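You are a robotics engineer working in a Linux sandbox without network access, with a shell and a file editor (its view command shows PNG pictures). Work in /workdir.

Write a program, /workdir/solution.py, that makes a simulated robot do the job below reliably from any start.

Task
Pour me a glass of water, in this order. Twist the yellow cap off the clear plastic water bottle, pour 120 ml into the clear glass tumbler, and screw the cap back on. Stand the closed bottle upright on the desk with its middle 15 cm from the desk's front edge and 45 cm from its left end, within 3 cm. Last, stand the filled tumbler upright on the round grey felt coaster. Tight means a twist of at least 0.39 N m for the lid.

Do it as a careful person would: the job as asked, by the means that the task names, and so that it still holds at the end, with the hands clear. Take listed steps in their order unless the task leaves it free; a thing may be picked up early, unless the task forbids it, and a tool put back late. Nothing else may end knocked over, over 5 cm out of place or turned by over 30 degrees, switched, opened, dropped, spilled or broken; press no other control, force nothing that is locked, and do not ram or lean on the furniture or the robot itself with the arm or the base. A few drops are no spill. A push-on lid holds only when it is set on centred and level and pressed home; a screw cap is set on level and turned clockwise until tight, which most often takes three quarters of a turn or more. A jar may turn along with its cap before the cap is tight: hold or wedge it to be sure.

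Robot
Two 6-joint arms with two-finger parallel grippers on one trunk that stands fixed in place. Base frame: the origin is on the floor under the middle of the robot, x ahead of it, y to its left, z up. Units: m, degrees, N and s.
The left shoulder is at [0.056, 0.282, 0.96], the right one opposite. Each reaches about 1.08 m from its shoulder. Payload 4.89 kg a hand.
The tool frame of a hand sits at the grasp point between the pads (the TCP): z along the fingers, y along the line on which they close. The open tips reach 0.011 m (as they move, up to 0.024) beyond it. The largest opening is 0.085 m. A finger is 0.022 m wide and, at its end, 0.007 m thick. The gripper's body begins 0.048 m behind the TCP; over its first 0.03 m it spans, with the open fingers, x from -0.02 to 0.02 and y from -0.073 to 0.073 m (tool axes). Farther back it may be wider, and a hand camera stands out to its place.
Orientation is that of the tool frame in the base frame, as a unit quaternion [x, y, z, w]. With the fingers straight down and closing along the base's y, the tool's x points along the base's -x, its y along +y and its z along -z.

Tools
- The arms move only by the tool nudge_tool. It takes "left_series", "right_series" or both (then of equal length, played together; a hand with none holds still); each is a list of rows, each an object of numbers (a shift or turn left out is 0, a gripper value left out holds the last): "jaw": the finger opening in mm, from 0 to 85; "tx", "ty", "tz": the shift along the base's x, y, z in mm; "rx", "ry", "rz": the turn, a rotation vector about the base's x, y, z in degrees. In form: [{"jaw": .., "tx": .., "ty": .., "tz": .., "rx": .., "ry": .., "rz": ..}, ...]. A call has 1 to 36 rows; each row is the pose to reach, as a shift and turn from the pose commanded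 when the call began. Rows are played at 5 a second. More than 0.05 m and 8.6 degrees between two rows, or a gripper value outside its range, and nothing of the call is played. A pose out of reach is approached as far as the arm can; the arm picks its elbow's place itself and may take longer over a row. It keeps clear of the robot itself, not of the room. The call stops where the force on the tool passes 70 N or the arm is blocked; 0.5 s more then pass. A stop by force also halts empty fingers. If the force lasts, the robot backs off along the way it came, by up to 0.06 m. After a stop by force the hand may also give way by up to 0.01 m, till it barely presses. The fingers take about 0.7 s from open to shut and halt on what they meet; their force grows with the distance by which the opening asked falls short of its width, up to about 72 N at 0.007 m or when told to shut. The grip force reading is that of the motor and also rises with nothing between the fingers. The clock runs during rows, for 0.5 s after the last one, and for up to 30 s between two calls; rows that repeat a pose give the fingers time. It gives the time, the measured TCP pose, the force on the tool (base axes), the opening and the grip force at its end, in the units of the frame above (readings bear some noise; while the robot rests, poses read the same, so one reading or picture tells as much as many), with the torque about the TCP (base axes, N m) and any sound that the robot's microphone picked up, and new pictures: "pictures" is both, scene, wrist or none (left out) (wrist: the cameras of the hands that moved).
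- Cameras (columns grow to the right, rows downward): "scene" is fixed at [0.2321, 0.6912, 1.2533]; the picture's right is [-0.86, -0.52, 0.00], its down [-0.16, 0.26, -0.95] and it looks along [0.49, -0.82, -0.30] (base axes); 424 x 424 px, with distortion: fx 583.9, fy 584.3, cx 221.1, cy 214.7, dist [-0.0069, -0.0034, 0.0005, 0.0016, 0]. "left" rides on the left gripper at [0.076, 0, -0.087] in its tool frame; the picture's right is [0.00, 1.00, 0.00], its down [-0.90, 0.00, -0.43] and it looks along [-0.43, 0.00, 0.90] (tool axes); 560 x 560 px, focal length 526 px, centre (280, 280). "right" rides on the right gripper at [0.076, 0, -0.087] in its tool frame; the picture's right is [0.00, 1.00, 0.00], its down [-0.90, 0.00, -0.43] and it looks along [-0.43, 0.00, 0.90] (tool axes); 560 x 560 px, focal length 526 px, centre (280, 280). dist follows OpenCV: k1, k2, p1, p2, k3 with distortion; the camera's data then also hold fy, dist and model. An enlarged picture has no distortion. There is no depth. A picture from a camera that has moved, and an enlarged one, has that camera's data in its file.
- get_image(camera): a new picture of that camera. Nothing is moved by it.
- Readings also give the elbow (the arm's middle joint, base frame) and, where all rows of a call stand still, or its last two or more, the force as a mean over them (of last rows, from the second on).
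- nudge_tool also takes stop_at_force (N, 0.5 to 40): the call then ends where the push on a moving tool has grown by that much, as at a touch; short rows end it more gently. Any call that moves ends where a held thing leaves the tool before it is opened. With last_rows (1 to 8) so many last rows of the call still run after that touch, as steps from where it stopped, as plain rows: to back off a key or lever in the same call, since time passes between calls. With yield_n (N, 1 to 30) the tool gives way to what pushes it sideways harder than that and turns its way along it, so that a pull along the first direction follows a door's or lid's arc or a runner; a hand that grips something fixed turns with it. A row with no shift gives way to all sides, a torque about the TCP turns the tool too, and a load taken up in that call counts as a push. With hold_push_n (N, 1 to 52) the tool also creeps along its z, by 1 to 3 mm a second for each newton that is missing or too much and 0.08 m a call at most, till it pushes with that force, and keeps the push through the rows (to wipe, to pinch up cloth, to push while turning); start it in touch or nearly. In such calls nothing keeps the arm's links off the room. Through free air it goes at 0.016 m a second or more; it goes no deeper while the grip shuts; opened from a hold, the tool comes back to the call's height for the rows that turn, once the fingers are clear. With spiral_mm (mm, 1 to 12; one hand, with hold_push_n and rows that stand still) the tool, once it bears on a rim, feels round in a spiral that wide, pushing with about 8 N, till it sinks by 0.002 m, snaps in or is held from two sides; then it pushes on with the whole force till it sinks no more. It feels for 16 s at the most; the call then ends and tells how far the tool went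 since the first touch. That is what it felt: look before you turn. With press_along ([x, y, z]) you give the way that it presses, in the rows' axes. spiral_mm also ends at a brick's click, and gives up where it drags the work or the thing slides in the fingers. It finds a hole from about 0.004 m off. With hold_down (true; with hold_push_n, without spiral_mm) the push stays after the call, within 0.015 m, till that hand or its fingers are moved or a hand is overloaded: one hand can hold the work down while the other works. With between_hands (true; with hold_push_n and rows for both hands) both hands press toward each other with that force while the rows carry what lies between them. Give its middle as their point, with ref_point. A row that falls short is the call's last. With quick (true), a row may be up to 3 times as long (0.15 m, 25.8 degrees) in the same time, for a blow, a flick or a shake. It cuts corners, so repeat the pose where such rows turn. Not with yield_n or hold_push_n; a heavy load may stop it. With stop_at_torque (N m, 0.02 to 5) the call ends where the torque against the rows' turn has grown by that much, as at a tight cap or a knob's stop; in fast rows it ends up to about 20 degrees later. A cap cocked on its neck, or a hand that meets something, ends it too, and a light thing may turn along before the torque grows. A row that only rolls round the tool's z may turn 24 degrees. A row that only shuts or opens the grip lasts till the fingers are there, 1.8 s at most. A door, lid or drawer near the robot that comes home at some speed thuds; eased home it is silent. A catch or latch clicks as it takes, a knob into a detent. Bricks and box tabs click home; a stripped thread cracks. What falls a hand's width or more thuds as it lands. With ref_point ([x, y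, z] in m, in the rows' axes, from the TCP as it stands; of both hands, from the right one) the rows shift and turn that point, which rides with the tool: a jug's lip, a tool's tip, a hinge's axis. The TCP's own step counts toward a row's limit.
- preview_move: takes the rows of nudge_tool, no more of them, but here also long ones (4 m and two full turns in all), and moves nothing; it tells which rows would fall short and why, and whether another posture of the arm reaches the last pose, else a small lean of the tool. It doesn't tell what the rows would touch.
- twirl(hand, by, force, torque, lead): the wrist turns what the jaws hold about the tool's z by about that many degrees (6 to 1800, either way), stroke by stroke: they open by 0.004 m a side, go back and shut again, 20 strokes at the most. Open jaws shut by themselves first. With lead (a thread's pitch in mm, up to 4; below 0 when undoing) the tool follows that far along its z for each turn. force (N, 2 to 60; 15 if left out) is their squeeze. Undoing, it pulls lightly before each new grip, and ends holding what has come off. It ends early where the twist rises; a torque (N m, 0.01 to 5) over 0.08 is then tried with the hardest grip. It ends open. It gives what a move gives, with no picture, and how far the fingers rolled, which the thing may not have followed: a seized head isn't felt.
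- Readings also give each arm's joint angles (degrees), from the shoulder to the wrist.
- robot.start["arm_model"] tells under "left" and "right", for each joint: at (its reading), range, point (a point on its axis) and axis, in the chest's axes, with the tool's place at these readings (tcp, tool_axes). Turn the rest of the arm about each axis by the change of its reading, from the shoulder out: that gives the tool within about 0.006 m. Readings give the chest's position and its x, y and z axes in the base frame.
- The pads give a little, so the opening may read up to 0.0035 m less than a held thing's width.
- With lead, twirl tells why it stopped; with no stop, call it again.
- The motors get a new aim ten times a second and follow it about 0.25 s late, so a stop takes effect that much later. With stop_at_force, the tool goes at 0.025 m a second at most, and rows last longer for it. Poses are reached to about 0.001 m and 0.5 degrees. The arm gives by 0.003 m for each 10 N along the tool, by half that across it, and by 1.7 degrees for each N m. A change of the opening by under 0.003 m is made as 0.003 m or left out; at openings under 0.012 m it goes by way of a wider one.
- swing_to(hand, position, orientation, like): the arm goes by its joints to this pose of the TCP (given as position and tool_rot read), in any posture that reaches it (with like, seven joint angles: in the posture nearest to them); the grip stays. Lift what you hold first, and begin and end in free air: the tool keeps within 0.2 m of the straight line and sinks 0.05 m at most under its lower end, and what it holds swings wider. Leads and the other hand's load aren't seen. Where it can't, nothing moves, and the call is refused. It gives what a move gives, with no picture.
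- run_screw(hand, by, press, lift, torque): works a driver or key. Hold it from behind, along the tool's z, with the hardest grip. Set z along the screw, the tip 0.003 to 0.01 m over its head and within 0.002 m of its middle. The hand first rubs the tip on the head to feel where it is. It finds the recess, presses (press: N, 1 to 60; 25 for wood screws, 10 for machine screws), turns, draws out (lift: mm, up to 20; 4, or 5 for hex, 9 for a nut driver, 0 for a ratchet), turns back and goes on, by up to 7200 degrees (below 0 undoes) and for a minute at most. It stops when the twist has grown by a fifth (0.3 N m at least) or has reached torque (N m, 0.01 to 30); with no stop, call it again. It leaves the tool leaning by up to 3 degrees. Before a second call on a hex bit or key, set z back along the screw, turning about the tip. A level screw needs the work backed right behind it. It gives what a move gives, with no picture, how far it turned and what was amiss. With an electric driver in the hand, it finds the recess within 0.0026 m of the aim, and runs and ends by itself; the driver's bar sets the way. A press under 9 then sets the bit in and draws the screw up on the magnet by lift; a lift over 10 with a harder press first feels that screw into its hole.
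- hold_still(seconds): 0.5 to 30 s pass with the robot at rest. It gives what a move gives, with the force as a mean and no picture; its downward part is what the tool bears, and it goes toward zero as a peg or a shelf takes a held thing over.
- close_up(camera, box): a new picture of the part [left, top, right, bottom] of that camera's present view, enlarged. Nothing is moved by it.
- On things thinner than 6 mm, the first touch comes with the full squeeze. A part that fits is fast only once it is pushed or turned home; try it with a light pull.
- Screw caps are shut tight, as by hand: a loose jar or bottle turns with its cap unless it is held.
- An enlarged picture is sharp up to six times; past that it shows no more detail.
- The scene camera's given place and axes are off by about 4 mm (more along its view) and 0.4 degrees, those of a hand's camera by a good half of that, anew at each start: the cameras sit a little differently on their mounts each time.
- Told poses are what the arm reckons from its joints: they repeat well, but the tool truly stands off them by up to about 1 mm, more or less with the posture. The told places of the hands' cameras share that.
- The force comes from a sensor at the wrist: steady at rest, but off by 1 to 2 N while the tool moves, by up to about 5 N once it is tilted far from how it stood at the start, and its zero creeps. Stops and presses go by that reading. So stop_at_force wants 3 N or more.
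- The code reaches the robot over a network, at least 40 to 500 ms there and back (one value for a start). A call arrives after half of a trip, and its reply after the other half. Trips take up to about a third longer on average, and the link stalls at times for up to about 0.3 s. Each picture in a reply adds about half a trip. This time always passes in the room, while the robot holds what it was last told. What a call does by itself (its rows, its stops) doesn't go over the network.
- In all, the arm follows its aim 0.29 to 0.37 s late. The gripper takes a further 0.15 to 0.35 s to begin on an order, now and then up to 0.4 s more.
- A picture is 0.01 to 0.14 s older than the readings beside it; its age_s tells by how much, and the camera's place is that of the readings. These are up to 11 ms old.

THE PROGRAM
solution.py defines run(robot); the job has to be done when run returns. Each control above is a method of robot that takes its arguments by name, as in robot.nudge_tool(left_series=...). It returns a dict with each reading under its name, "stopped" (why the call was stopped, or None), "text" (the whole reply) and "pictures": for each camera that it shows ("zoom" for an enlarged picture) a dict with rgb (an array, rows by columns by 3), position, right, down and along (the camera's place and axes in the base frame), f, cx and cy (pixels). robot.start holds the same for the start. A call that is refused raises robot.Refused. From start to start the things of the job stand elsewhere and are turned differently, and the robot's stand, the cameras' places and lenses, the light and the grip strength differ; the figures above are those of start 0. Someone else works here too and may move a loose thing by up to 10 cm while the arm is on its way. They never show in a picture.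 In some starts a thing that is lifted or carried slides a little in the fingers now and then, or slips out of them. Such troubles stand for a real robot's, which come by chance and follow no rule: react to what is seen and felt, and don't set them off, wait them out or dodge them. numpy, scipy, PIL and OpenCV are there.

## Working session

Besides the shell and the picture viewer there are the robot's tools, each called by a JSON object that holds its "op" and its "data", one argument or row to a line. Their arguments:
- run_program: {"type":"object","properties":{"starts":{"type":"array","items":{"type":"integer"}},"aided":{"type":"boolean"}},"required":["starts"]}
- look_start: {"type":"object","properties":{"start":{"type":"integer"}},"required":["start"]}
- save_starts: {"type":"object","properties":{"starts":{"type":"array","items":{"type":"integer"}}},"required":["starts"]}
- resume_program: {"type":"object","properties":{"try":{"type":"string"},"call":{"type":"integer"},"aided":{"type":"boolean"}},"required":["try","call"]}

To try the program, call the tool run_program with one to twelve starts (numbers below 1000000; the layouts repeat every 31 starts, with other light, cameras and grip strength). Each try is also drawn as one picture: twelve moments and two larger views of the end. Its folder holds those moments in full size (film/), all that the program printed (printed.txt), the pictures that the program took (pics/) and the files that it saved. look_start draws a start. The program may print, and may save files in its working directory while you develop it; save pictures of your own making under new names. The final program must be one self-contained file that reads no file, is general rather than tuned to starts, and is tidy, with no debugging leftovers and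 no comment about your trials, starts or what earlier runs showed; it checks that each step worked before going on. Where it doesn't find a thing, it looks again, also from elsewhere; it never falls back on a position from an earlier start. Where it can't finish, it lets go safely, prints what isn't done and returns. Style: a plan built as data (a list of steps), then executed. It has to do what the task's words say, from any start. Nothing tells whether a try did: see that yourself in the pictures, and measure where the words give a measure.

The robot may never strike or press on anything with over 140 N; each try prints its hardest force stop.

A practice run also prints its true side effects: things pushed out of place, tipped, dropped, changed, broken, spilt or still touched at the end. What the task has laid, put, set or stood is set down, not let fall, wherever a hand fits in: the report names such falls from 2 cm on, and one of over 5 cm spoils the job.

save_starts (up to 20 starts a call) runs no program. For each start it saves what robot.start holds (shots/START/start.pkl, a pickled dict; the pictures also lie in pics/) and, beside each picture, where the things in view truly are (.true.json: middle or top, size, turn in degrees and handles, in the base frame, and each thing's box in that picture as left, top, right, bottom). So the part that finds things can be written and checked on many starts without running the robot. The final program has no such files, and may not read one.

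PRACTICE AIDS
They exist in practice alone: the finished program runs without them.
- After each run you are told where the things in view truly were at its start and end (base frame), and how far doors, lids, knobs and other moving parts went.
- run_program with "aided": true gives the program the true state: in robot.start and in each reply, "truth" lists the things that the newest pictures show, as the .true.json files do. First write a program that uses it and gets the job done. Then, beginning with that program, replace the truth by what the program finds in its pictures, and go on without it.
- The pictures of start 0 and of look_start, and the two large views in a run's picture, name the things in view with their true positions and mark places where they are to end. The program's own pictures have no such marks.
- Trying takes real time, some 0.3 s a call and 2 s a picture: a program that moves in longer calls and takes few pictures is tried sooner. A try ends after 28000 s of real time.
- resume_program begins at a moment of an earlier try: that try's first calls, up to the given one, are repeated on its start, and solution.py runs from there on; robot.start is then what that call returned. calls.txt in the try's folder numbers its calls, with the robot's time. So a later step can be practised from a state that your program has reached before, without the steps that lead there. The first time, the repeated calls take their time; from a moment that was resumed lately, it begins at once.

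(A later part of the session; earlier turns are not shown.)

View /tmp/m_a.png

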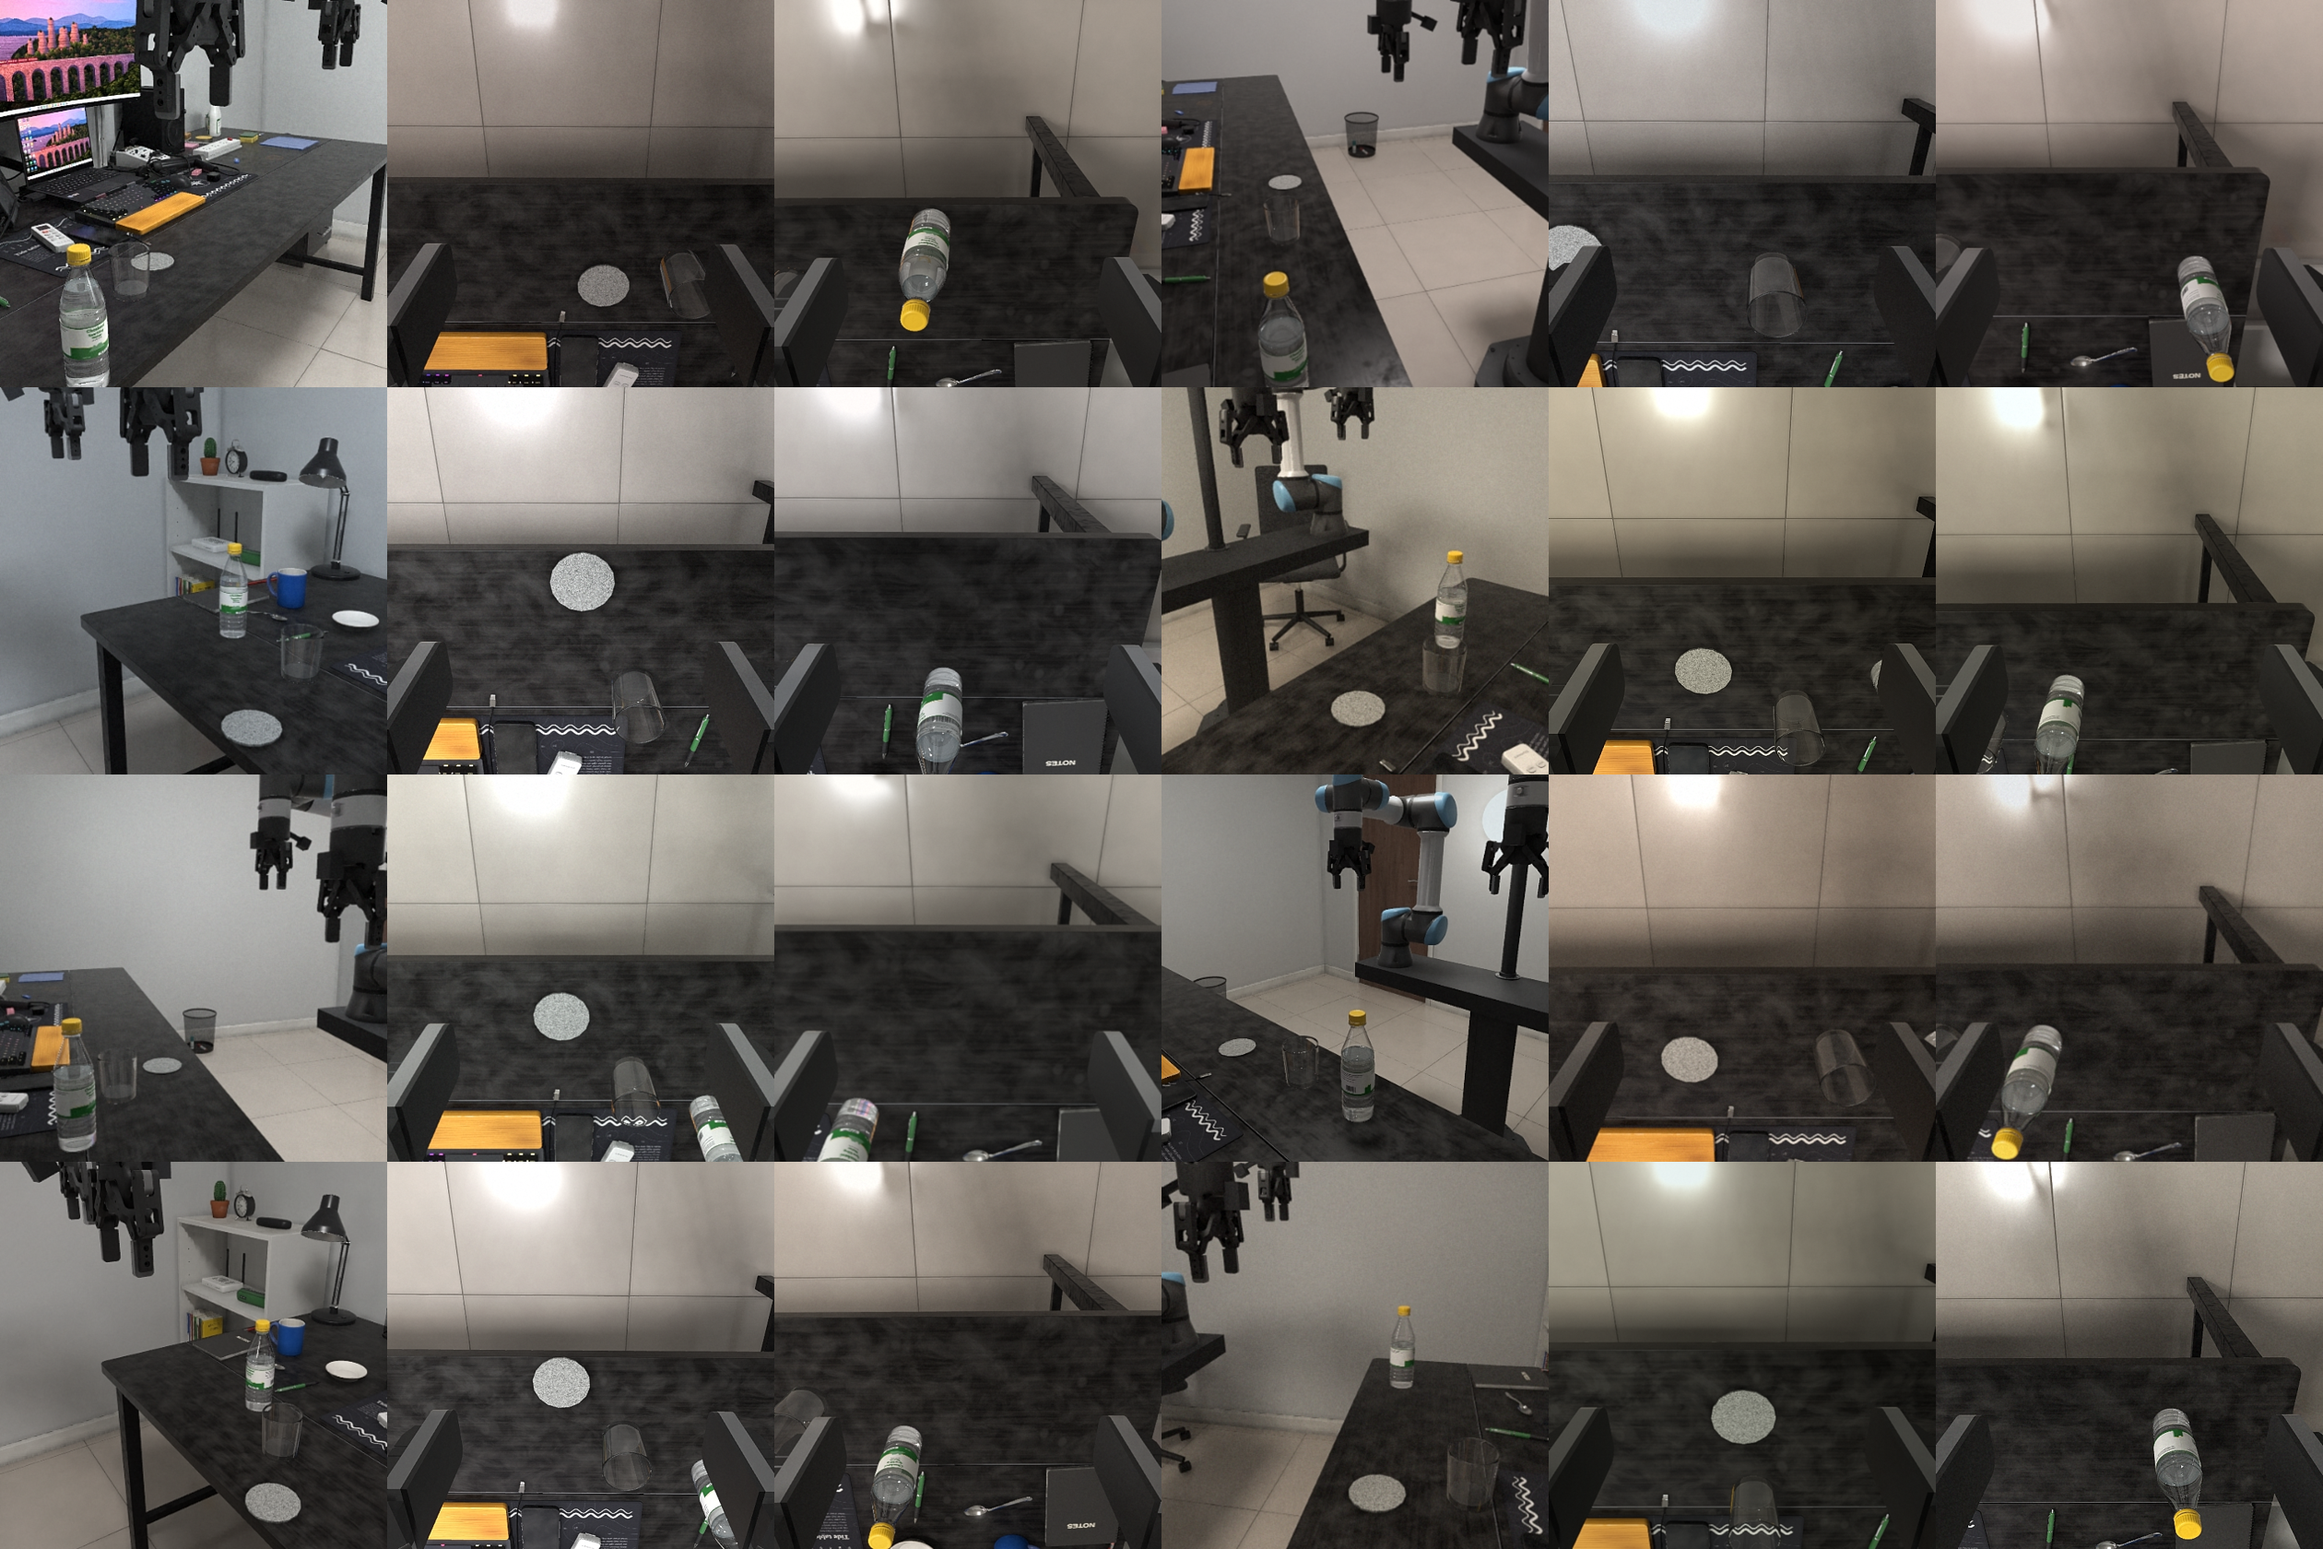

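View /tmp/m_b.png

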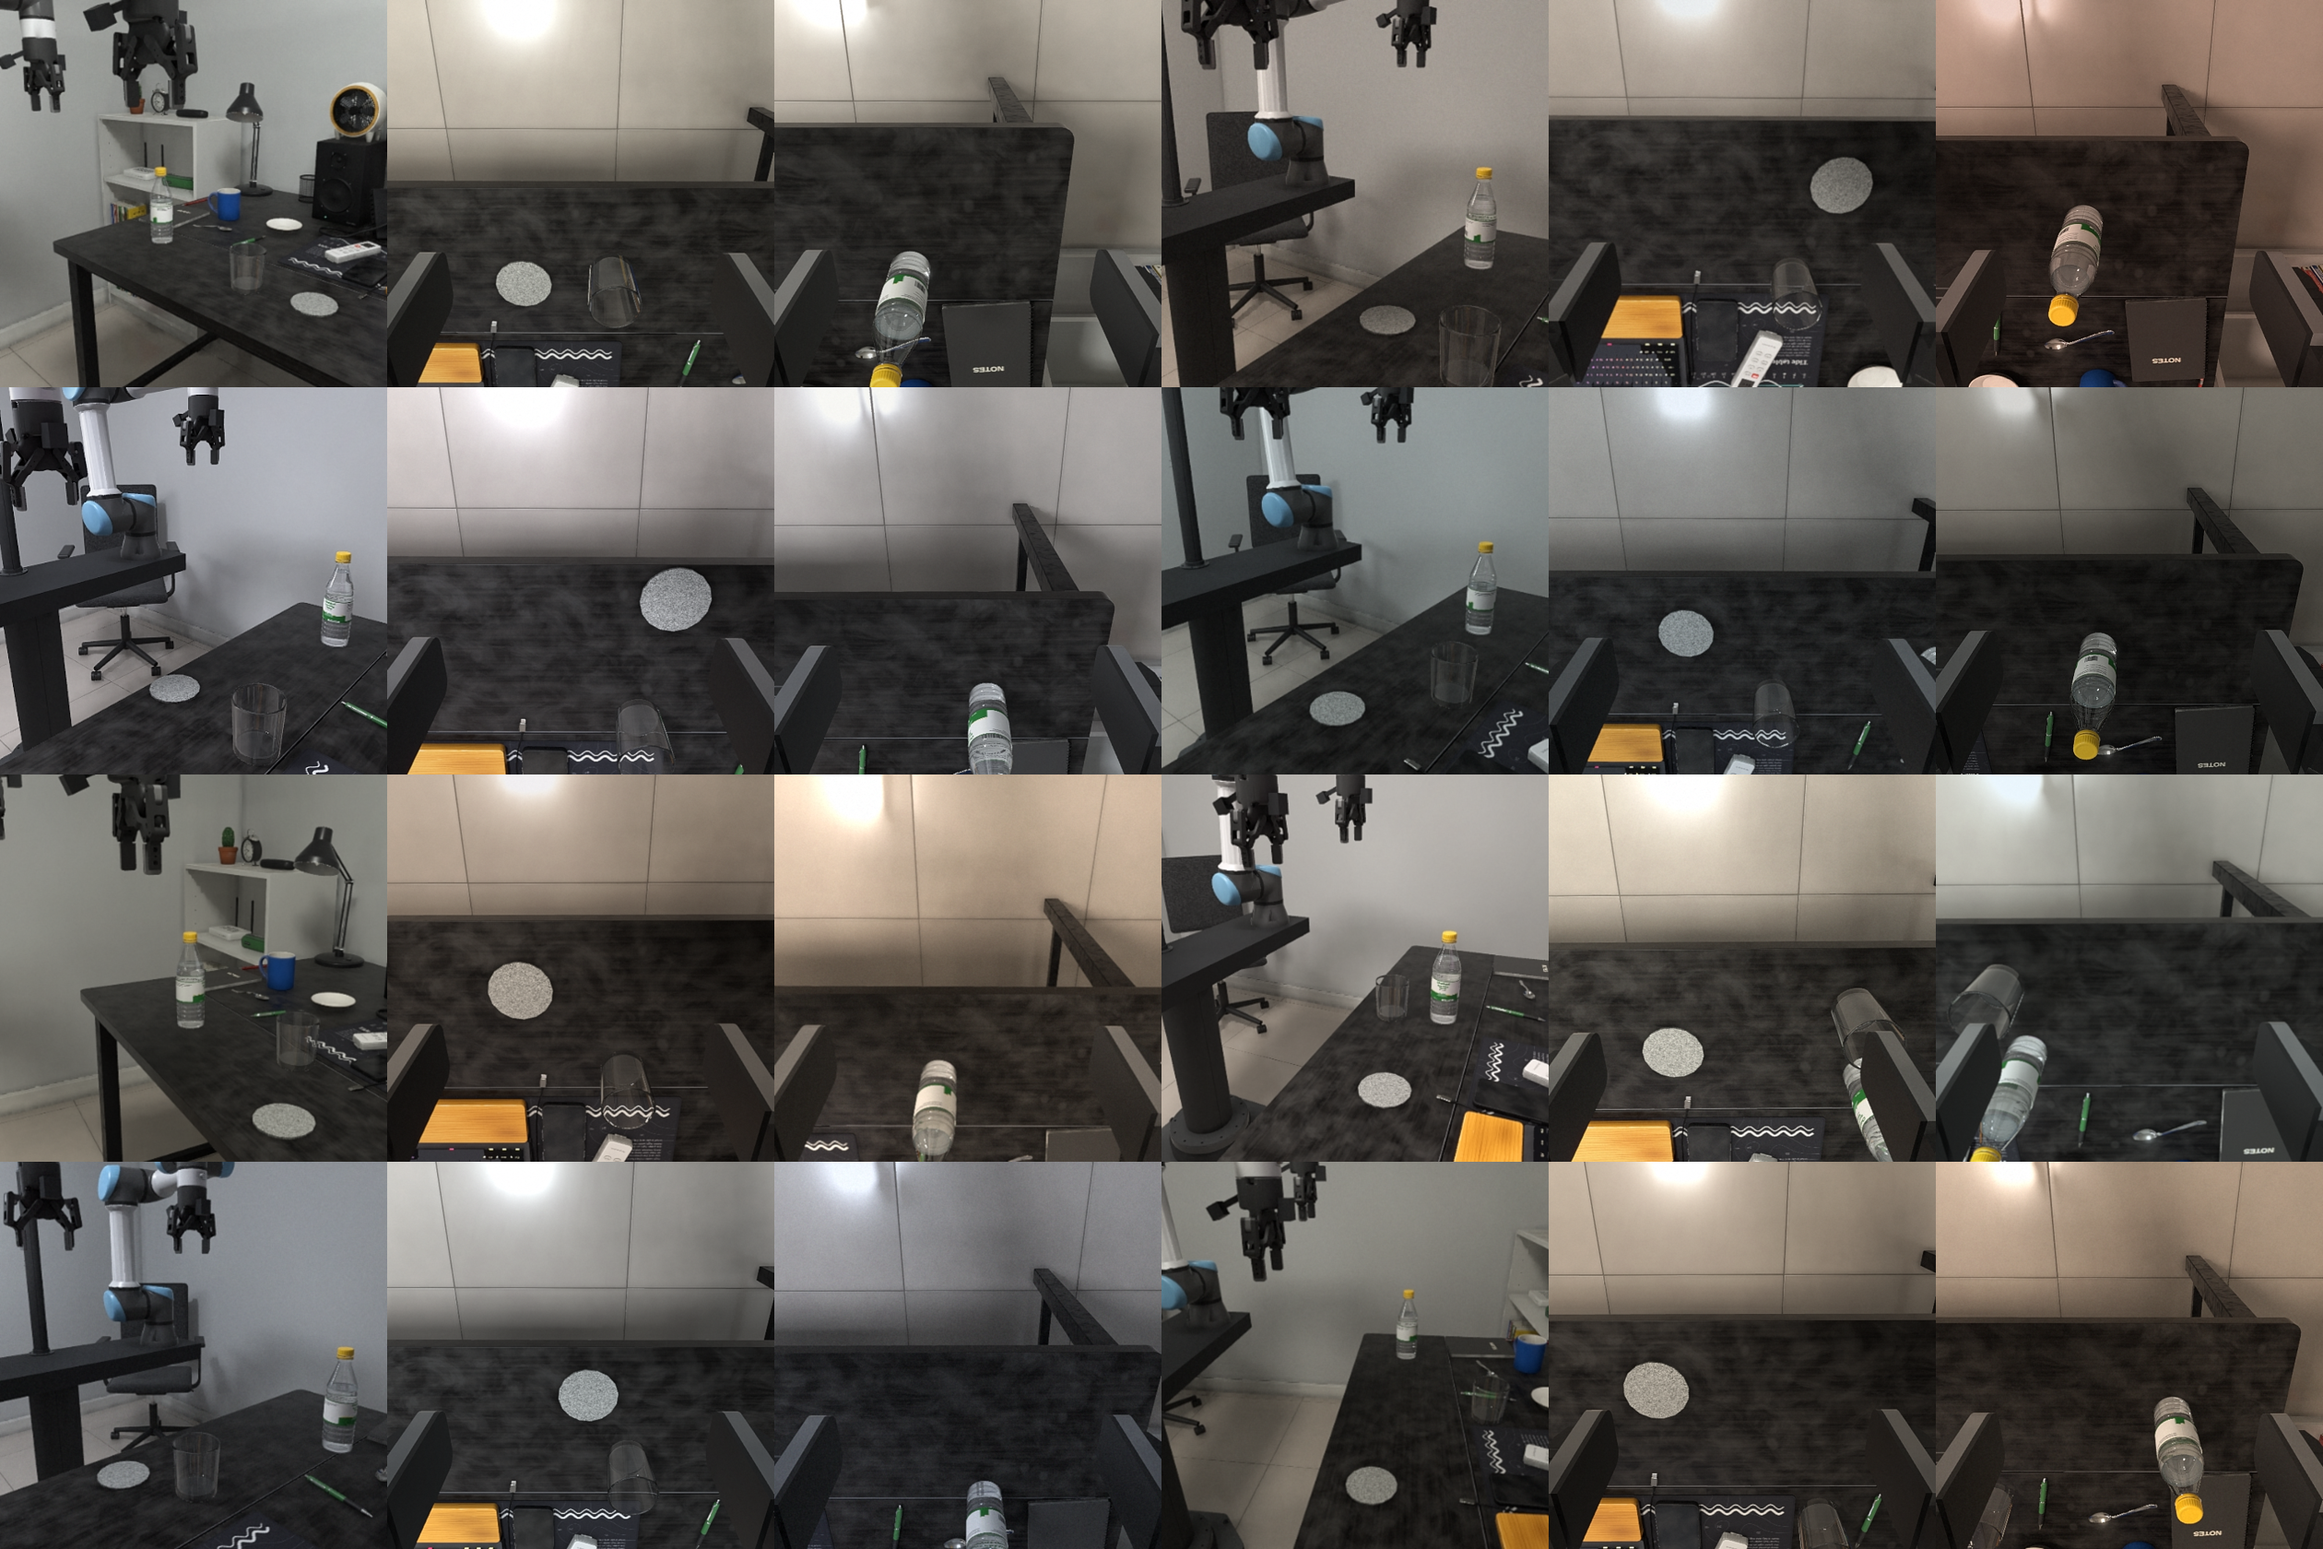

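{"op": "look_start", "data": {
  "start": 18
}}

```text
time: 0.0
left_position: [0.5226, 0.2024, 1.1659]
left_tool_rot: [0.0, 1.0, 0.0, 0.0]
left_contact_force: [0.0, 0.0, 0.0]
left_moment: [0.0, 0.0, 0.0]
left_width: 0.0851
left_gripper_force: 0.1
left_joint angles: [10.0, 0.3, 0.0, 86.4, 86.6, 90.0, 10.0]
left_elbow: [0.0609, 0.413, 1.3849]
right_position: [0.6353, -0.3604, 1.1429]
right_tool_rot: [0.0, 1.0, -0.001, 0.001]
right_contact_force: [0.0, 0.0, 0.0]
right_moment: [0.0, 0.0, 0.0]
right_width: 0.0851
right_gripper_force: 0.1
right_joint angles: [-7.4, 9.5, 0.0, 79.6, 89.2, 90.1, -7.4]
right_elbow: [0.1309, -0.4219, 1.3789]
chest position: [-0.0001, -0.0, 0.9603]
chest axes: [[1.0, -0.0002, 0.0], [0.0002, 1.0, 0.0], [0.0, 0.0, 1.0]]
pictures: runs/003_start18/pics/000_scene.png, runs/003_start18/pics/000_right.png, runs/003_start18/pics/000_left.png
```

```bash
mkdir -p /workdir/dev && cd /workdir/dev && cat > kin.py <<'EOF'
import numpy as np
from scipy.spatial.transform import Rotation as Rot
def rotv(v): return Rot.from_rotvec(np.radians(v)).as_matrix()
def tool(heading, pitch, roll=0.0):
    """camera-up frame: z at heading (deg, from +x to +y), pitched down by pitch"""
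    R0=np.array([[0,0,1.],[0,-1,0],[1,0,0]])
    return rotv([0,0,heading])@rotv([0,pitch,0])@R0@rotv([0,0,roll])
class Arm:
    def __init__(s,m,chest=(0,0,0.96)):
        idx=[0,1,3,4,5,6]
        s.at=np.array(m['at'])[idx]; s.ax=np.array(m['axis'])[idx]; s.ax/=np.linalg.norm(s.ax,axis=1)[:,None]
        s.pt=np.array(m['point'])[idx]+chest; s.rng=np.array(m['range'])[idx]
        s.tcp=np.array(m['tcp'])+chest; s.R=Rot.from_matrix(np.array(m['tool_axes']).T).as_matrix()
    def fk(s,q):
        R=np.eye(3); t=np.zeros(3); P=[];A=[]
        for i in range(6):
            P.append(R@s.pt[i]+t); A.append(R@s.ax[i])
            Ri=rotv(s.ax[i]*(q[i]-s.at[i])); t=t+R@(s.pt[i]-Ri@s.pt[i]); R=R@Ri
        return R@s.tcp+t,R@s.R,np.array(P),np.array(A)
    def ik(s,p,R,q0,it=80):
        q=np.array(q0,float)
        for _ in range(it):
            p1,R1,P,A=s.fk(q)
            e=np.r_[p-p1,0.3*Rot.from_matrix(R@R1.T).as_rotvec()]
            if np.linalg.norm(e)<1e-4: return q
            J=np.r_[np.cross(A,p1-P).T,0.3*A.T]
            d=np.degrees(J.T@np.linalg.solve(J@J.T+1e-4*np.eye(6),e))
            q=q+d*min(1,20/np.abs(d).max())
            q=np.clip(q,s.rng[:,0],s.rng[:,1])
        return None
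EOF
cat > t1.py <<'EOF'
from kin import *
import pickle
np.set_printoptions(precision=2,suppress=True,linewidth=200)
s=pickle.load(open('../shots/0/start.pkl','rb'))
L=Arm(s['arm_model']['left']);Rr=Arm(s['arm_model']['right'])
for p in [(0.67,0.18),(0.72,0.21),(0.96,0.23),(0.94,-0.07),(0.87,0.39),(0.78,0.0),(0.6,0.1)]:
  for h in (-45,-20,0):
    for pit in (0,15):
        q=L.ik(np.r_[p,0.84],tool(h,pit),[0,10,100,20,-60,0])
        print(p,h,pit,q,None if q is None else L.fk(q)[2][2:,2])
print('right topdown')
D=np.diag([-1,1,-1.])
for p in [(0.67,0.18),(0.72,0.1),(0.78,0.0),(0.83,0.1),(0.88,0.1),(0.88,0.0),(0.9,-0.1)]:
    q=Rr.ik(np.r_[p,0.97],D,Rr.at); print(p,q)
EOF
python3 t1.py
```

```text
(0.67, 0.18) -45 0 [ -8.63  37.71 117.62  65.33 -36.37   0.01] [1.3  0.94 0.94 0.84]
(0.67, 0.18) -45 15 [ -7.75  34.39 109.49  30.01 -39.75 -18.79] [1.31 0.99 0.99 0.88]
(0.67, 0.18) -20 0 [  3.44  35.74 122.84  68.59 -73.45   0.  ] [1.3  0.94 0.94 0.84]
(0.67, 0.18) -20 15 [  3.78  30.13 116.84  41.38 -74.35  -4.3 ] [1.33 1.   1.   0.88]
(0.67, 0.18) 0 0 [  15.35   37.39  118.45   65.84 -105.36    0.  ] [1.3  0.94 0.94 0.84]
(0.67, 0.18) 0 15 [  15.06   32.24  112.59   39.33 -104.54    3.99] [1.32 1.   1.   0.88]
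(0.72, 0.21) -45 0 [-11.31  40.94 109.51  60.46 -33.7    0.01] [1.28 0.94 0.94 0.84]
(0.72, 0.21) -45 15 [-10.48  38.83 100.66  24.19 -37.27 -20.62] [1.29 0.99 0.99 0.88]
(0.72, 0.21) -20 0 [ -0.9   38.16 116.46  64.62 -69.11   0.  ] [1.29 0.94 0.94 0.84]
(0.72, 0.21) -20 15 [ -0.51  33.47 110.18  37.69 -70.22  -5.53] [1.31 1.   1.   0.88]
(0.72, 0.21) 0 0 [  10.03   39.32  113.52   62.84 -100.03    0.  ] [1.29 0.94 0.94 0.84]
(0.72, 0.21) 0 15 [  9.85  34.76 107.51  37.06 -99.52   2.58] [1.31 1.   1.   0.88]
(0.96, 0.23) -45 0 [ -9.11  64.19  57.34  31.54 -35.9    0.  ] [1.15 0.94 0.94 0.84]
(0.96, 0.23) -45 15 [ -8.58  67.7   41.29  -5.29 -39.   -19.32] [1.12 0.99 0.99 0.88]
(0.96, 0.23) -20 0 [ -2.29  58.17  70.35  38.52 -67.72   0.  ] [1.18 0.94 0.94 0.84]
(0.96, 0.23) -20 15 [ -2.02  57.81  60.81  12.5  -68.77  -5.97] [1.19 1.   1.   0.88]
(0.96, 0.23) 0 0 [  4.82  58.61  69.4   38.01 -94.83   0.  ] [1.18 0.94 0.94 0.84]
(0.96, 0.23) 0 15 [  4.76  58.03  60.28  13.26 -94.61   1.24] [1.19 1.   1.   0.88]
(0.94, -0.07) -45 0 [ 14.29  71.98  40.75  22.74 -59.3    0.  ] [1.09 0.94 0.94 0.84]
(0.94, -0.07) -45 15 [ 14.61  77.49  20.42  -9.34 -60.75  -8.63] [1.05 1.   1.   0.88]
(0.94, -0.07) -20 0 [ 21.93  70.46  43.96  24.43 -91.94   0.  ] [1.1  0.94 0.94 0.84]
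(0.94, -0.07) -20 15 [ 21.91  73.68  28.12  -3.2  -91.85   0.5 ] [1.08 1.   1.   0.88]
(0.94, -0.07) 0 0 [  27.93   78.23   27.56   15.8  -117.94    0.  ] [1.05 0.94 0.94 0.84]
(0.94, -0.07) 0 15 None None
(0.87, 0.39) -45 0 [-24.27  55.24  76.77  42.01 -20.73   0.01] [1.2  0.94 0.94 0.84]
(0.87, 0.39) -45 15 [-23.59  59.03  60.89  -6.35 -25.95 -33.42] [1.18 0.98 0.98 0.88]
(0.87, 0.39) -20 0 [-18.42  48.57  91.65  50.22 -51.59   0.  ] [1.24 0.94 0.94 0.84]
(0.87, 0.39) -20 15 [-17.91  46.86  83.39  21.5  -53.6  -11.39] [1.25 1.   1.   0.88]
(0.87, 0.39) 0 0 [-10.6   47.16  94.86  52.02 -79.4    0.  ] [1.25 0.94 0.94 0.84]
(0.87, 0.39) 0 15 [-10.45  44.5   87.84  27.1  -79.92  -2.73] [1.26 1.   1.   0.88]
(0.78, 0.0) -45 0 [ 11.55  50.17  88.03  48.21 -56.55   0.  ] [1.23 0.94 0.94 0.84]
(0.78, 0.0) -45 15 [ 11.98  48.57  79.8   20.65 -58.25  -9.54] [1.24 1.   1.   0.88]
(0.78, 0.0) -20 0 [ 21.42  49.65  89.21  48.86 -91.43   0.  ] [1.24 0.94 0.94 0.84]
(0.78, 0.0) -20 15 [ 21.4   47.38  81.96  24.35 -91.36   0.37] [1.25 1.   1.   0.88]
(0.78, 0.0) 0 0 [  29.15   53.4    80.82   44.23 -119.15    0.  ] [1.21 0.94 0.94 0.84]
(0.78, 0.0) 0 15 [  28.78   52.08   72.58   17.66 -117.72    8.1 ] [1.22 1.   1.   0.88]
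(0.6, 0.1) -45 0 [  2.3   34.78 125.52  70.3  -47.3    0.01] [1.31 0.94 0.94 0.84]
(0.6, 0.1) -45 15 [  3.14  29.56 118.59  38.36 -49.87 -13.05] [1.33 1.   1.   0.88]
(0.6, 0.1) -20 0 [ 17.23  34.47 126.41  70.88 -87.24   0.  ] [1.31 0.94 0.94 0.84]
(0.6, 0.1) -20 15 [ 17.29  28.15 120.71  43.85 -87.39  -0.7 ] [1.33 1.   1.   0.88]
(0.6, 0.1) 0 0 [  29.19   37.25  118.81   66.06 -119.2     0.  ] [1.3  0.94 0.94 0.84]
(0.6, 0.1) 0 15 [  28.65   32.24  112.78   38.04 -117.59    8.05] [1.32 1.   1.   0.88]
right topdown
(0.67, 0.18) [35.51 56.24 31.45 87.69 90.   35.52]
(0.72, 0.1) [29.05 52.57 38.37 90.93 90.   29.06]
(0.78, 0.0) [21.   51.14 41.01 92.15 90.   21.01]
(0.83, 0.1) None
(0.88, 0.1) None
(0.88, 0.0) None
(0.9, -0.1) None
```

```bash
cd /workdir/dev && cat > lib.py <<'EOF'
import numpy as np, cv2, pickle
from scipy.spatial.transform import Rotation as Rot
np.set_printoptions(precision=4,suppress=True,linewidth=200)
def rotv(v): return Rot.from_rotvec(np.radians(v)).as_matrix()
def tool(heading, pitch, roll=0.0):
    R0=np.array([[0,0,1.],[0,-1,0],[1,0,0]])
    return rotv([0,0,heading])@rotv([0,pitch,0])@R0@rotv([0,0,roll])
DOWN=np.diag([-1,1,-1.])
class Arm:
    def __init__(s,m,chest=(0,0,0.96)):
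        idx=[0,1,3,4,5,6]
        s.at=np.array(m['at'])[idx]; s.ax=np.array(m['axis'])[idx]; s.ax/=np.linalg.norm(s.ax,axis=1)[:,None]
        s.pt=np.array(m['point'])[idx]+chest; s.rng=np.array(m['range'])[idx]
        s.tcp=np.array(m['tcp'])+chest; s.R=Rot.from_matrix(np.array(m['tool_axes']).T).as_matrix()
    def fk(s,q):
        R=np.eye(3); t=np.zeros(3); P=[];A=[]
        for i in range(6):
            P.append(R@s.pt[i]+t); A.append(R@s.ax[i])
            Ri=rotv(s.ax[i]*(q[i]-s.at[i])); t=t+R@(s.pt[i]-Ri@s.pt[i]); R=R@Ri
        return R@s.tcp+t,R@s.R,np.array(P),np.array(A)
    def ik(s,p,R,q0,it=80):
        q=np.array(q0,float)
        for _ in range(it):
            p1,R1,P,A=s.fk(q)
            e=np.r_[p-p1,0.3*Rot.from_matrix(R@R1.T).as_rotvec()]
            if np.linalg.norm(e)<1e-4: return q
            J=np.r_[np.cross(A,p1-P).T,0.3*A.T]
            d=np.degrees(J.T@np.linalg.solve(J@J.T+1e-4*np.eye(6),e))
            q=q+d*min(1,20/np.abs(d).max())
            q=np.clip(q,s.rng[:,0],s.rng[:,1])
        return None
class Bot:
    def __init__(s,robot):
        s.r=robot; s.last=dict(robot.start)
    def got(s,r,tag=''):
        s.last.update(r)
        if r.get('stopped'): print('  STOP',tag,r['stopped'])
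        return r
    def pose(s,h): return np.array(s.last[h+'_position']),Rot.from_quat(s.last[h+'_tool_rot']).as_matrix()
    def show(s,h,tag=''):
        l=s.last; print(f"{tag} t={l['time']} p={l[h+'_position']} q={l[h+'_tool_rot']} F={l[h+'_contact_force']} M={l[h+'_moment']} w={l[h+'_width']} g={l[h+'_gripper_force']} j={l[h+'_joint angles']}")
    def move(s,h,p=None,R=None,jaw=None,step=0.03,dang=6,ref=None,**kw):
        p0,R0=s.pose(h)
        p=p0 if p is None else np.array(p,float); R=R0 if R is None else R
        rv=Rot.from_matrix(R@R0.T).as_rotvec(degrees=True); d=p-p0
        n=max(1,int(np.ceil(max(np.linalg.norm(d)/step,np.linalg.norm(rv)/dang))))
        if n>36:
            s.move(h,p0+d/2,rotv(rv/2)@R0,jaw,step,dang,**{k:v for k,v in kw.items() if k!='pictures'}); return s.move(h,p,R,jaw,step,dang,**kw)
        rows=[]
        for i in range(1,n+1):
            row=dict(zip(('tx','ty','tz','rx','ry','rz'),map(float,np.r_[d*1000,rv]*i/n)))
            if jaw is not None: row['jaw']=jaw
            rows.append(row)
        return s.got(s.r.nudge_tool(**{h+'_series':rows},**kw),'move')
    def jaw(s,h,w,**kw): return s.got(s.r.nudge_tool(**{h+'_series':[{'jaw':w},{'jaw':w}]},**kw),'jaw')
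    def swing(s,h,p,R,like=None):
        kw={}
        if like is not None: kw['like']=[float(x) for x in (like[0],like[1],0,*like[2:])]
        return s.got(s.r.swing_to(hand=h,position=[float(x) for x in p],orientation=[float(x) for x in Rot.from_matrix(R).as_quat()],**kw),'swing')
    def still(s,t): return s.got(s.r.hold_still(seconds=t))
def truth(r):
    return r.get('truth')
EOF
cat > e1.py <<'EOF'
def run(robot):
    b=Bot(robot)
    print(robot.start['truth'])
    for t in (0.5,0.5,0.5,2,2,5,5,10):
        r=b.still(t); b.show('left','still'); b.show('right','   ')
    print(r['text'])
    r=b.swing('left',(0.55,0.25,1.15),tool(-10,20),[0,0,110,20,-70,0]); b.show('left','swing'); print(r['text'])
    robot.get_image(camera='scene')
    robot.get_image(camera='left')
    B=np.array([0.716,0.21,0.84])
    R=tool(-20,0)
    b.move('left',B-0.2*R[:,2]+[0,0,0.15],R)
    r=b.move('left',B-0.2*R[:,2]+[0,0,0.04],R,pictures='wrist'); b.show('left','pre')
    r=robot.close_up(camera='left',box=[140,0,420,280]); print(r['text']); print({k:v for k,v in r['pictures']['zoom'].items() if k!='rgb'},r['pictures']['zoom']['rgb'].shape)
    r=robot.close_up(camera='left',box=[140,200,420,480])
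    r=b.move('left',B-0.1*R[:,2],R,pictures='wrist')
    r=b.move('left',B,R,pictures='wrist'); b.show('left','at')
    for t in (1,1,1): b.still(t); b.show('left','still')
    r=b.jaw('left',58,pictures='both'); b.show('left','grip'); print(r['text'])
    r=b.move('left',B+[0,0,0.03],R,pictures='wrist'); b.show('left','lift')
    for t in (0.5,0.5,1,1,2,2,5,5,10,10,30): b.still(t); b.show('left','still')
    S=np.array([0.74,0.05,0.84])
    b.move('left',S+[0,0,0.02],R); b.show('left')
    b.move('left',S+[0,0,-0.01],R,stop_at_force=4); b.show('left','down')
    b.move('right',[0.70,-0.05,1.1],DOWN)
    b.move('right',[0.74,0.05,1.03],DOWN,pictures='both'); b.show('right')
    print(b.last['truth'])
EOF
cat lib.py e1.py > ../solution.py
```

```text
(no output)
```

{"op": "run_program", "data": {
  "starts": [0],
  "aided": true
}}

```text
start 0: the program ran to its end; ended at 132 s after 37 calls; force stops 0; side effects: water bottle is still touched; picture: runs/004_start0/film.png
truly, at the start (base frame, m): water bottle middle [0.716, 0.21, 0.856], turned -105.0 degrees; tumbler middle [0.838, -0.045, 0.796], turned 95.0 degrees; desk front strip top [0.81, -0.55, 0.75], turned -90.0 degrees; grey felt coaster middle [0.885, -0.181, 0.752], turned 83.0 degrees; lid middle [0.716, 0.21, 0.96], turned -105.0 degrees
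truly, at the end (base frame, m): water bottle middle [0.741, 0.051, 0.857], turned -104.0 degrees; tumbler middle [0.838, -0.045, 0.796], turned 95.0 degrees; grey felt coaster middle [0.885, -0.181, 0.752], turned 83.0 degrees; lid middle [0.741, 0.05, 0.96], turned -104.0 degrees; pen middle [1.06, 0.11, 0.755], turned -10.0 degrees; teaspoon middle [1.08, 0.27, 0.757], turned -78.0 degrees; remote battery cover middle [1.118, -0.133, 0.754], slid to 0.0 (shut 0.0, open 0.05); remote sleep button middle [1.134, -0.129, 0.772], slid to -0.0 (shut 0.0, open 0.002); remote timer button middle [1.127, -0.147, 0.772], slid to -0.0 (shut 0.0, open 0.002); mobile phone middle [1.083, -0.227, 0.758], turned -92.0 degrees
truly, parts that move: remote sleep button slides from 0 (shut) to 2 (open) mm: -0 at the start, -0 to -0 on the way, -0 at the end; remote timer button slides from 0 (shut) to 2 (open) mm: -0 at the start, -0 to -0 on the way, -0 at the end; remote battery cover slides from 0 (shut) to 50 (open) mm: 0 at the start, 0 to 0 on the way, 0 at the end
.7156, 0.2101, 0.8696] q=[0.697, -0.118, 0.696, 0.124] F=[2.6, -3.0, -10.1] M=[-0.19, -0.73, 0.17] w=0.0632 g=41.9 j=[-0.8, 33.8, 0.0, 117.3, 61.1, -69.4, 0.5]
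still t=123.3 p=[0.7156, 0.2101, 0.8696] q=[0.697, -0.118, 0.696, 0.125] F=[2.5, -2.8, -10.1] M=[-0.2, -0.74, 0.15] w=0.0632 g=41.5 j=[-0.8, 33.8, 0.0, 117.3, 61.1, -69.4, 0.5]
 t=125.4 p=[0.7403, 0.0492, 0.8604] q=[0.696, -0.123, 0.697, 0.121] F=[1.9, -2.2, -9.6] M=[-0.18, -0.65, 0.11] w=0.0632 g=42.2 j=[18.1, 42.2, 0.0, 101.1, 53.3, -88.2, -0.2]
  STOP move stopped in row 2 (left hand): the force on the tool changed by as much as was asked; the commanded pose now lies on the row's line, as far along as the tool got
down t=127.2 p=[0.7404, 0.0504, 0.8397] q=[0.696, -0.123, 0.697, 0.121] F=[2.4, -2.6, -8.3] M=[-0.19, -0.66, 0.1] w=0.0632 g=42.6 j=[17.9, 44.5, 0.0, 101.2, 55.6, -88.1, -0.1]
 t=131.6 p=[0.7396, 0.0498, 1.0303] q=[0.001, 1.0, -0.001, -0.001] F=[0.1, 0.0, 0.2] M=[-0.01, 0.01, -0.01] w=0.0852 g=0.1 j=[25.4, 50.1, 0.0, 34.1, 84.0, 90.1, 25.4]
[{'name': 'water bottle', 'centre': [0.741, 0.05, 0.857], 'size': [0.064, 0.064, 0.213], 'yaw': -104.0, 'tilt': 0, 'foot_top_z': [0.75, 0.963]}, {'name': 'tumbler', 'centre': [0.838, -0.045, 0.796], 'size': [0.08, 0.078, 0.092], 'yaw': 95.0, 'tilt': 0, 'foot_top_z': [0.75, 0.842]}, {'name': 'grey felt coaster', 'centre': [0.885, -0.181, 0.752], 'size': [0.096, 0.096, 0.005], 'yaw': 83.0, 'tilt': 0, 'foot_top_z': [0.75, 0.755]}, {'name': 'lid', 'centre': [0.741, 0.05, 0.96], 'size': [0.032, 0.032, 0.013], 'yaw': -104.0, 'tilt': 0, 'foot_top_z': [0.954, 0.967]}, {'name': 'pen', 'centre': [1.06, 0.11, 0.755], 'size': [0.142, 0.012, 0.01], 'yaw': -10.0, 'tilt': 0, 'foot_top_z': [0.75, 0.76]}, {'name': 'teaspoon', 'centre': [1.08, 0.27, 0.757], 'size': [0.14, 0.029, 0.014], 'yaw': -78.0, 'tilt': 0, 'foot_top_z': [0.75, 0.764], 'handles': [[1.076, 0.289, 0.757]]}, {'name': 'remote battery cover', 'centre': [1.118, -0.133, 0.754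], 'moves': 'slides', 'axis': [-0.93, 0.36, 0.0], 'now': 0.0, 'shut_open': [0.0, 0.05]}, {'name': 'remote sleep button', 'centre': [1.134, -0.129, 0.772], 'moves': 'slides', 'axis': [0.0, 0.0, -1.0], 'now': -0.0, 'shut_open': [0.0, 0.002]}, {'name': 'remote timer button', 'centre': [1.127, -0.147, 0.772], 'moves': 'slides', 'axis': [0.0, 0.0, -1.0], 'now': -0.0, 'shut_open': [0.0, 0.002]}, {'name': 'mobile phone', 'centre': [1.083, -0.227, 0.758], 'size': [0.077, 0.01, 0.153], 'yaw': -92.0, 'tilt': 90, 'foot_top_z': [0.753, 0.763]}]
```

```bash
cd /workdir/runs/004_start0; ls . pics; tail -n +2 printed.txt | sed -e 's/ q=.*F=/ F=/' -e 's/ j=.*//' | cut -c1-260 | head -130 | grep -v "^right_\|^chest\|elbow"; head -c 600 calls.txt
```

```text
.:
calls.txt
film
film.png
pics
printed.txt
solution.py

pics:
000_left.json
000_left.png
000_right.json
000_right.png
000_scene.json
000_scene.png
014_scene.json
014_scene.png
015_left.json
015_left.png
017_left.json
017_left.png
018_zoom.json
018_zoom.png
019_zoom.json
019_zoom.png
020_left.json
020_left.png
022_left.json
022_left.png
027_left.json
027_left.png
027_scene.json
027_scene.png
028_left.json
028_left.png
051_right.json
051_right.png
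051_scene.json
051_scene.png
still t=1.1 p=[0.4899, 0.2727, 1.1864] F=[-0.1, 0.0, 0.3] M=[0.01, -0.01, 0.0] w=0.0852 g=0.1
    t=1.1 p=[0.5139, -0.2242, 1.1949] F=[-0.2, -0.1, 0.2] M=[0.02, -0.03, 0.0] w=0.0852 g=0.0
still t=2.2 p=[0.4899, 0.2727, 1.1864] F=[-0.2, 0.1, 0.2] M=[-0.02, -0.03, 0.01] w=0.0852 g=0.0
    t=2.2 p=[0.5139, -0.2242, 1.1949] F=[-0.1, 0.1, 0.3] M=[-0.02, -0.01, 0.0] w=0.0852 g=0.0
still t=3.2 p=[0.4899, 0.2727, 1.1864] F=[-0.1, -0.1, 0.0] M=[0.02, -0.02, 0.0] w=0.0852 g=0.1
    t=3.2 p=[0.5139, -0.2242, 1.1949] F=[0.1, 0.2, -0.2] M=[-0.03, 0.01, 0.0] w=0.0852 g=0.0
still t=5.8 p=[0.4899, 0.2727, 1.1864] F=[0.0, 0.0, 0.0] M=[0.0, 0.01, 0.0] w=0.0852 g=0.1
    t=5.8 p=[0.5139, -0.2242, 1.1949] F=[0.0, -0.1, -0.3] M=[0.02, 0.01, 0.01] w=0.0852 g=0.1
still t=8.4 p=[0.4899, 0.2727, 1.1864] F=[-0.2, -0.3, -0.1] M=[0.04, -0.03, 0.0] w=0.0852 g=0.0
    t=8.4 p=[0.5139, -0.2242, 1.1949] F=[-0.1, 0.1, 0.1] M=[-0.02, -0.01, 0.0] w=0.0852 g=0.0
still t=14.0 p=[0.4899, 0.2727, 1.1864] F=[-0.2, -0.2, -0.3] M=[0.04, -0.04, 0.0] w=0.0852 g=0.0
    t=14.0 p=[0.5139, -0.2242, 1.1949] F=[-0.1, 0.2, 0.0] M=[-0.03, -0.02, 0.0] w=0.0852 g=0.1
still t=19.6 p=[0.4899, 0.2727, 1.1864] F=[0.2, 0.3, -0.1] M=[-0.04, 0.02, 0.0] w=0.0852 g=0.2
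    t=19.6 p=[0.5139, -0.2242, 1.1949] F=[0.0, 0.0, 0.0] M=[0.0, 0.0, 0.0] w=0.0852 g=0.0
still t=30.2 p=[0.4899, 0.2727, 1.1864] F=[0.0, 0.0, -0.2] M=[-0.01, 0.01, 0.0] w=0.0852 g=0.1
    t=30.2 p=[0.5139, -0.2242, 1.1949] F=[-0.1, 0.0, -0.2] M=[0.0, -0.01, 0.0] w=0.0852 g=0.1
time: 30.2
left_position: [0.4899, 0.2727, 1.1864]
left_tool_rot: [0.0, 1.0, 0.0, 0.0]
left_contact_force: [0.0, 0.0, -0.2]
left_mean force: [-0.04, -0.04, 0.01]
left_moment: [-0.01, 0.01, 0.0]
left_width: 0.0852
left_gripper_force: 0.1
left_joint angles: [1.7, -7.5, 0.0, 90.6, 83.1, 90.0, 1.7]
swing t=34.4 p=[0.5499, 0.2499, 1.1499] F=[2.0, -2.4, -3.9] M=[0.06, -0.48, 0.2] w=0.0852 g=0.1
time: 34.4
left_position: [0.5499, 0.2499, 1.1499]
left_tool_rot: [0.816, -0.073, 0.571, 0.049]
left_contact_force: [2.0, -2.4, -3.9]
left_moment: [0.06, -0.48, 0.2]
left_width: 0.0852
left_gripper_force: 0.1
left_joint angles: [-0.6, -12.1, 0.0, 109.3, -13.2, -80.1, -3.9]
pre t=38.0 p=[0.5292, 0.2783, 0.8803] F=[2.4, -2.3, -4.3] M=[-0.17, -0.62, 0.12] w=0.0852 g=0.1
2.00 times; it has an f, cx and cy of its own
{'position': array([0.4473, 0.3082, 0.9563]), 'right': array([-0.3426, -0.9395,  0.0025]), 'down': array([-0.4025,  0.1444, -0.904 ]), 'along': array([ 0.8489, -0.3107, -0.4277]), 'f': 1052.5, 'cx': 280.0, 'cy': 560.0, 'age_s': 0.024} (560, 560, 3)
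at t=41.6 p=[0.716, 0.2104, 0.8397] F=[2.0, -2.5, -4.5] M=[-0.17, -0.66, 0.16] w=0.0852 g=0.1
still t=43.2 p=[0.716, 0.2104, 0.8397] F=[2.1, -2.5, -4.1] M=[-0.17, -0.61, 0.16] w=0.0852 g=0.0
still t=44.8 p=[0.716, 0.2104, 0.8397] F=[2.1, -2.8, -4.4] M=[-0.18, -0.64, 0.2] w=0.0852 g=0.1
still t=46.4 p=[0.716, 0.2104, 0.8397] F=[2.2, -2.7, -4.3] M=[-0.18, -0.63, 0.18] w=0.0852 g=0.0
grip t=48.7 p=[0.7159, 0.2102, 0.8397] F=[2.0, -3.2, -4.3] M=[-0.16, -0.65, 0.24] w=0.0632 g=41.7
time: 48.7
left_position: [0.7159, 0.2102, 0.8397]
left_tool_rot: [0.696, -0.126, 0.696, 0.123]
left_contact_force: [2.0, -3.2, -4.3]
left_mean force: [2.06, -2.87, -4.19]
left_moment: [-0.16, -0.65, 0.24]
left_width: 0.0632
left_gripper_force: 41.7
left_joint angles: [-1.1, 37.9, 0.0, 117.2, 65.0, -68.6, -0.2]
left joints allow a turn about the tool's z of: [170.0, -170.0]
lift t=49.9 p=[0.7156, 0.2102, 0.8699] F=[2.6, -2.7, -10.1] M=[-0.19, -0.75, 0.13] w=0.0632 g=41.9
still t=51.0 p=[0.7156, 0.2101, 0.8696] F=[2.3, -2.7, -10.3] M=[-0.2, -0.76, 0.15] w=0.0632 g=41.5
still t=52.1 p=[0.7156, 0.2101, 0.8696] F=[2.6, -2.8, -10.2] M=[-0.19, -0.75, 0.14] w=0.0632 g=41.7
still t=53.7 p=[0.7156, 0.2101, 0.8696] F=[2.6, -2.8, -10.5] M=[-0.21, -0.8, 0.14] w=0.0632 g=41.8
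still t=55.2 p=[0.7156, 0.2101, 0.8696] F=[2.7, -2.7, -10.3] M=[-0.2, -0.77, 0.13] w=0.0632 g=41.9
still t=57.8 p=[0.7156, 0.2101, 0.8696] F=[2.6, -2.8, -10.2] M=[-0.18, -0.75, 0.15] w=0.0632 g=41.8
still t=60.4 p=[0.7156, 0.2101, 0.8696] F=[2.6, -2.7, -10.2] M=[-0.19, -0.76, 0.13] w=0.0632 g=42.3
still t=66.0 p=[0.7156, 0.2101, 0.8696] F=[2.3, -3.0, -10.4] M=[-0.2, -0.78, 0.2] w=0.0632 g=42.2
still t=71.6 p=[0.7156, 0.2101, 0.8696] F=[2.4, -3.1, -10.5] M=[-0.21, -0.78, 0.2] w=0.0632 g=41.6
still t=82.2 p=[0.7156, 0.2101, 0.8696] F=[2.4, -3.1, -10.0] M=[-0.19, -0.73, 0.19] w=0.0632 g=41.8
still t=92.8 p=[0.7156, 0.2101, 0.8696] F=[2.6, -3.0, -10.1] M=[-0.19, -0.73, 0.17] w=0.0632 g=41.9
still t=123.3 p=[0.7156, 0.2101, 0.8696] F=[2.5, -2.8, -10.1] M=[-0.2, -0.74, 0.15] w=0.0632 g=41.5
 t=125.4 p=[0.7403, 0.0492, 0.8604] F=[1.9, -2.2, -9.6] M=[-0.18, -0.65, 0.11] w=0.0632 g=42.2
  STOP move stopped in row 2 (left hand): the force on the tool changed by as much as was asked; the commanded pose now lies on the row's line, as far along as the tool got
down t=127.2 p=[0.7404, 0.0504, 0.8397] F=[2.4, -2.6, -8.3] M=[-0.19, -0.66, 0.1] w=0.0632 g=42.6
 t=131.6 p=[0.7396, 0.0498, 1.0303] F=[0.1, 0.0, 0.2] M=[-0.01, 0.01, -0.01] w=0.0852 g=0.1
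[{'name': 'water bottle', 'centre': [0.741, 0.05, 0.857], 'size': [0.064, 0.064, 0.213], 'yaw': -104.0, 'tilt': 0, 'foot_top_z': [0.75, 0.963]}, {'name': 'tumbler', 'centre': [0.838, -0.045, 0.796], 'size': [0.08, 0.078, 0.092], 'yaw': 95.0, 'tilt': 0, 'foot_t
1 1.1 s hold_still
2 2.2 s hold_still
3 3.2 s hold_still
4 5.8 s hold_still
5 8.4 s hold_still
6 14.0 s hold_still
7 19.6 s hold_still
8 30.2 s hold_still
9 34.4 s swing_to
10 34.4 s get_image
11 34.6 s get_image
12 36.5 s nudge_tool
13 38.0 s nudge_tool
14 38.1 s close_up
15 38.3 s close_up
16 40.0 s nudge_tool
17 41.6 s nudge_tool
18 43.2 s hold_still
19 44.8 s hold_still
20 46.4 s hold_still
21 48.7 s nudge_tool
22 49.9 s nudge_tool
23 51.0 s hold_still
24 52.1 s hold_still
25 53.7 s hold_still
26 55.2 s hold_still
27 57.8 s hold_still
28 60.4 s hold_still
29 66.0 s hold_still
30 71.6 s hol
```

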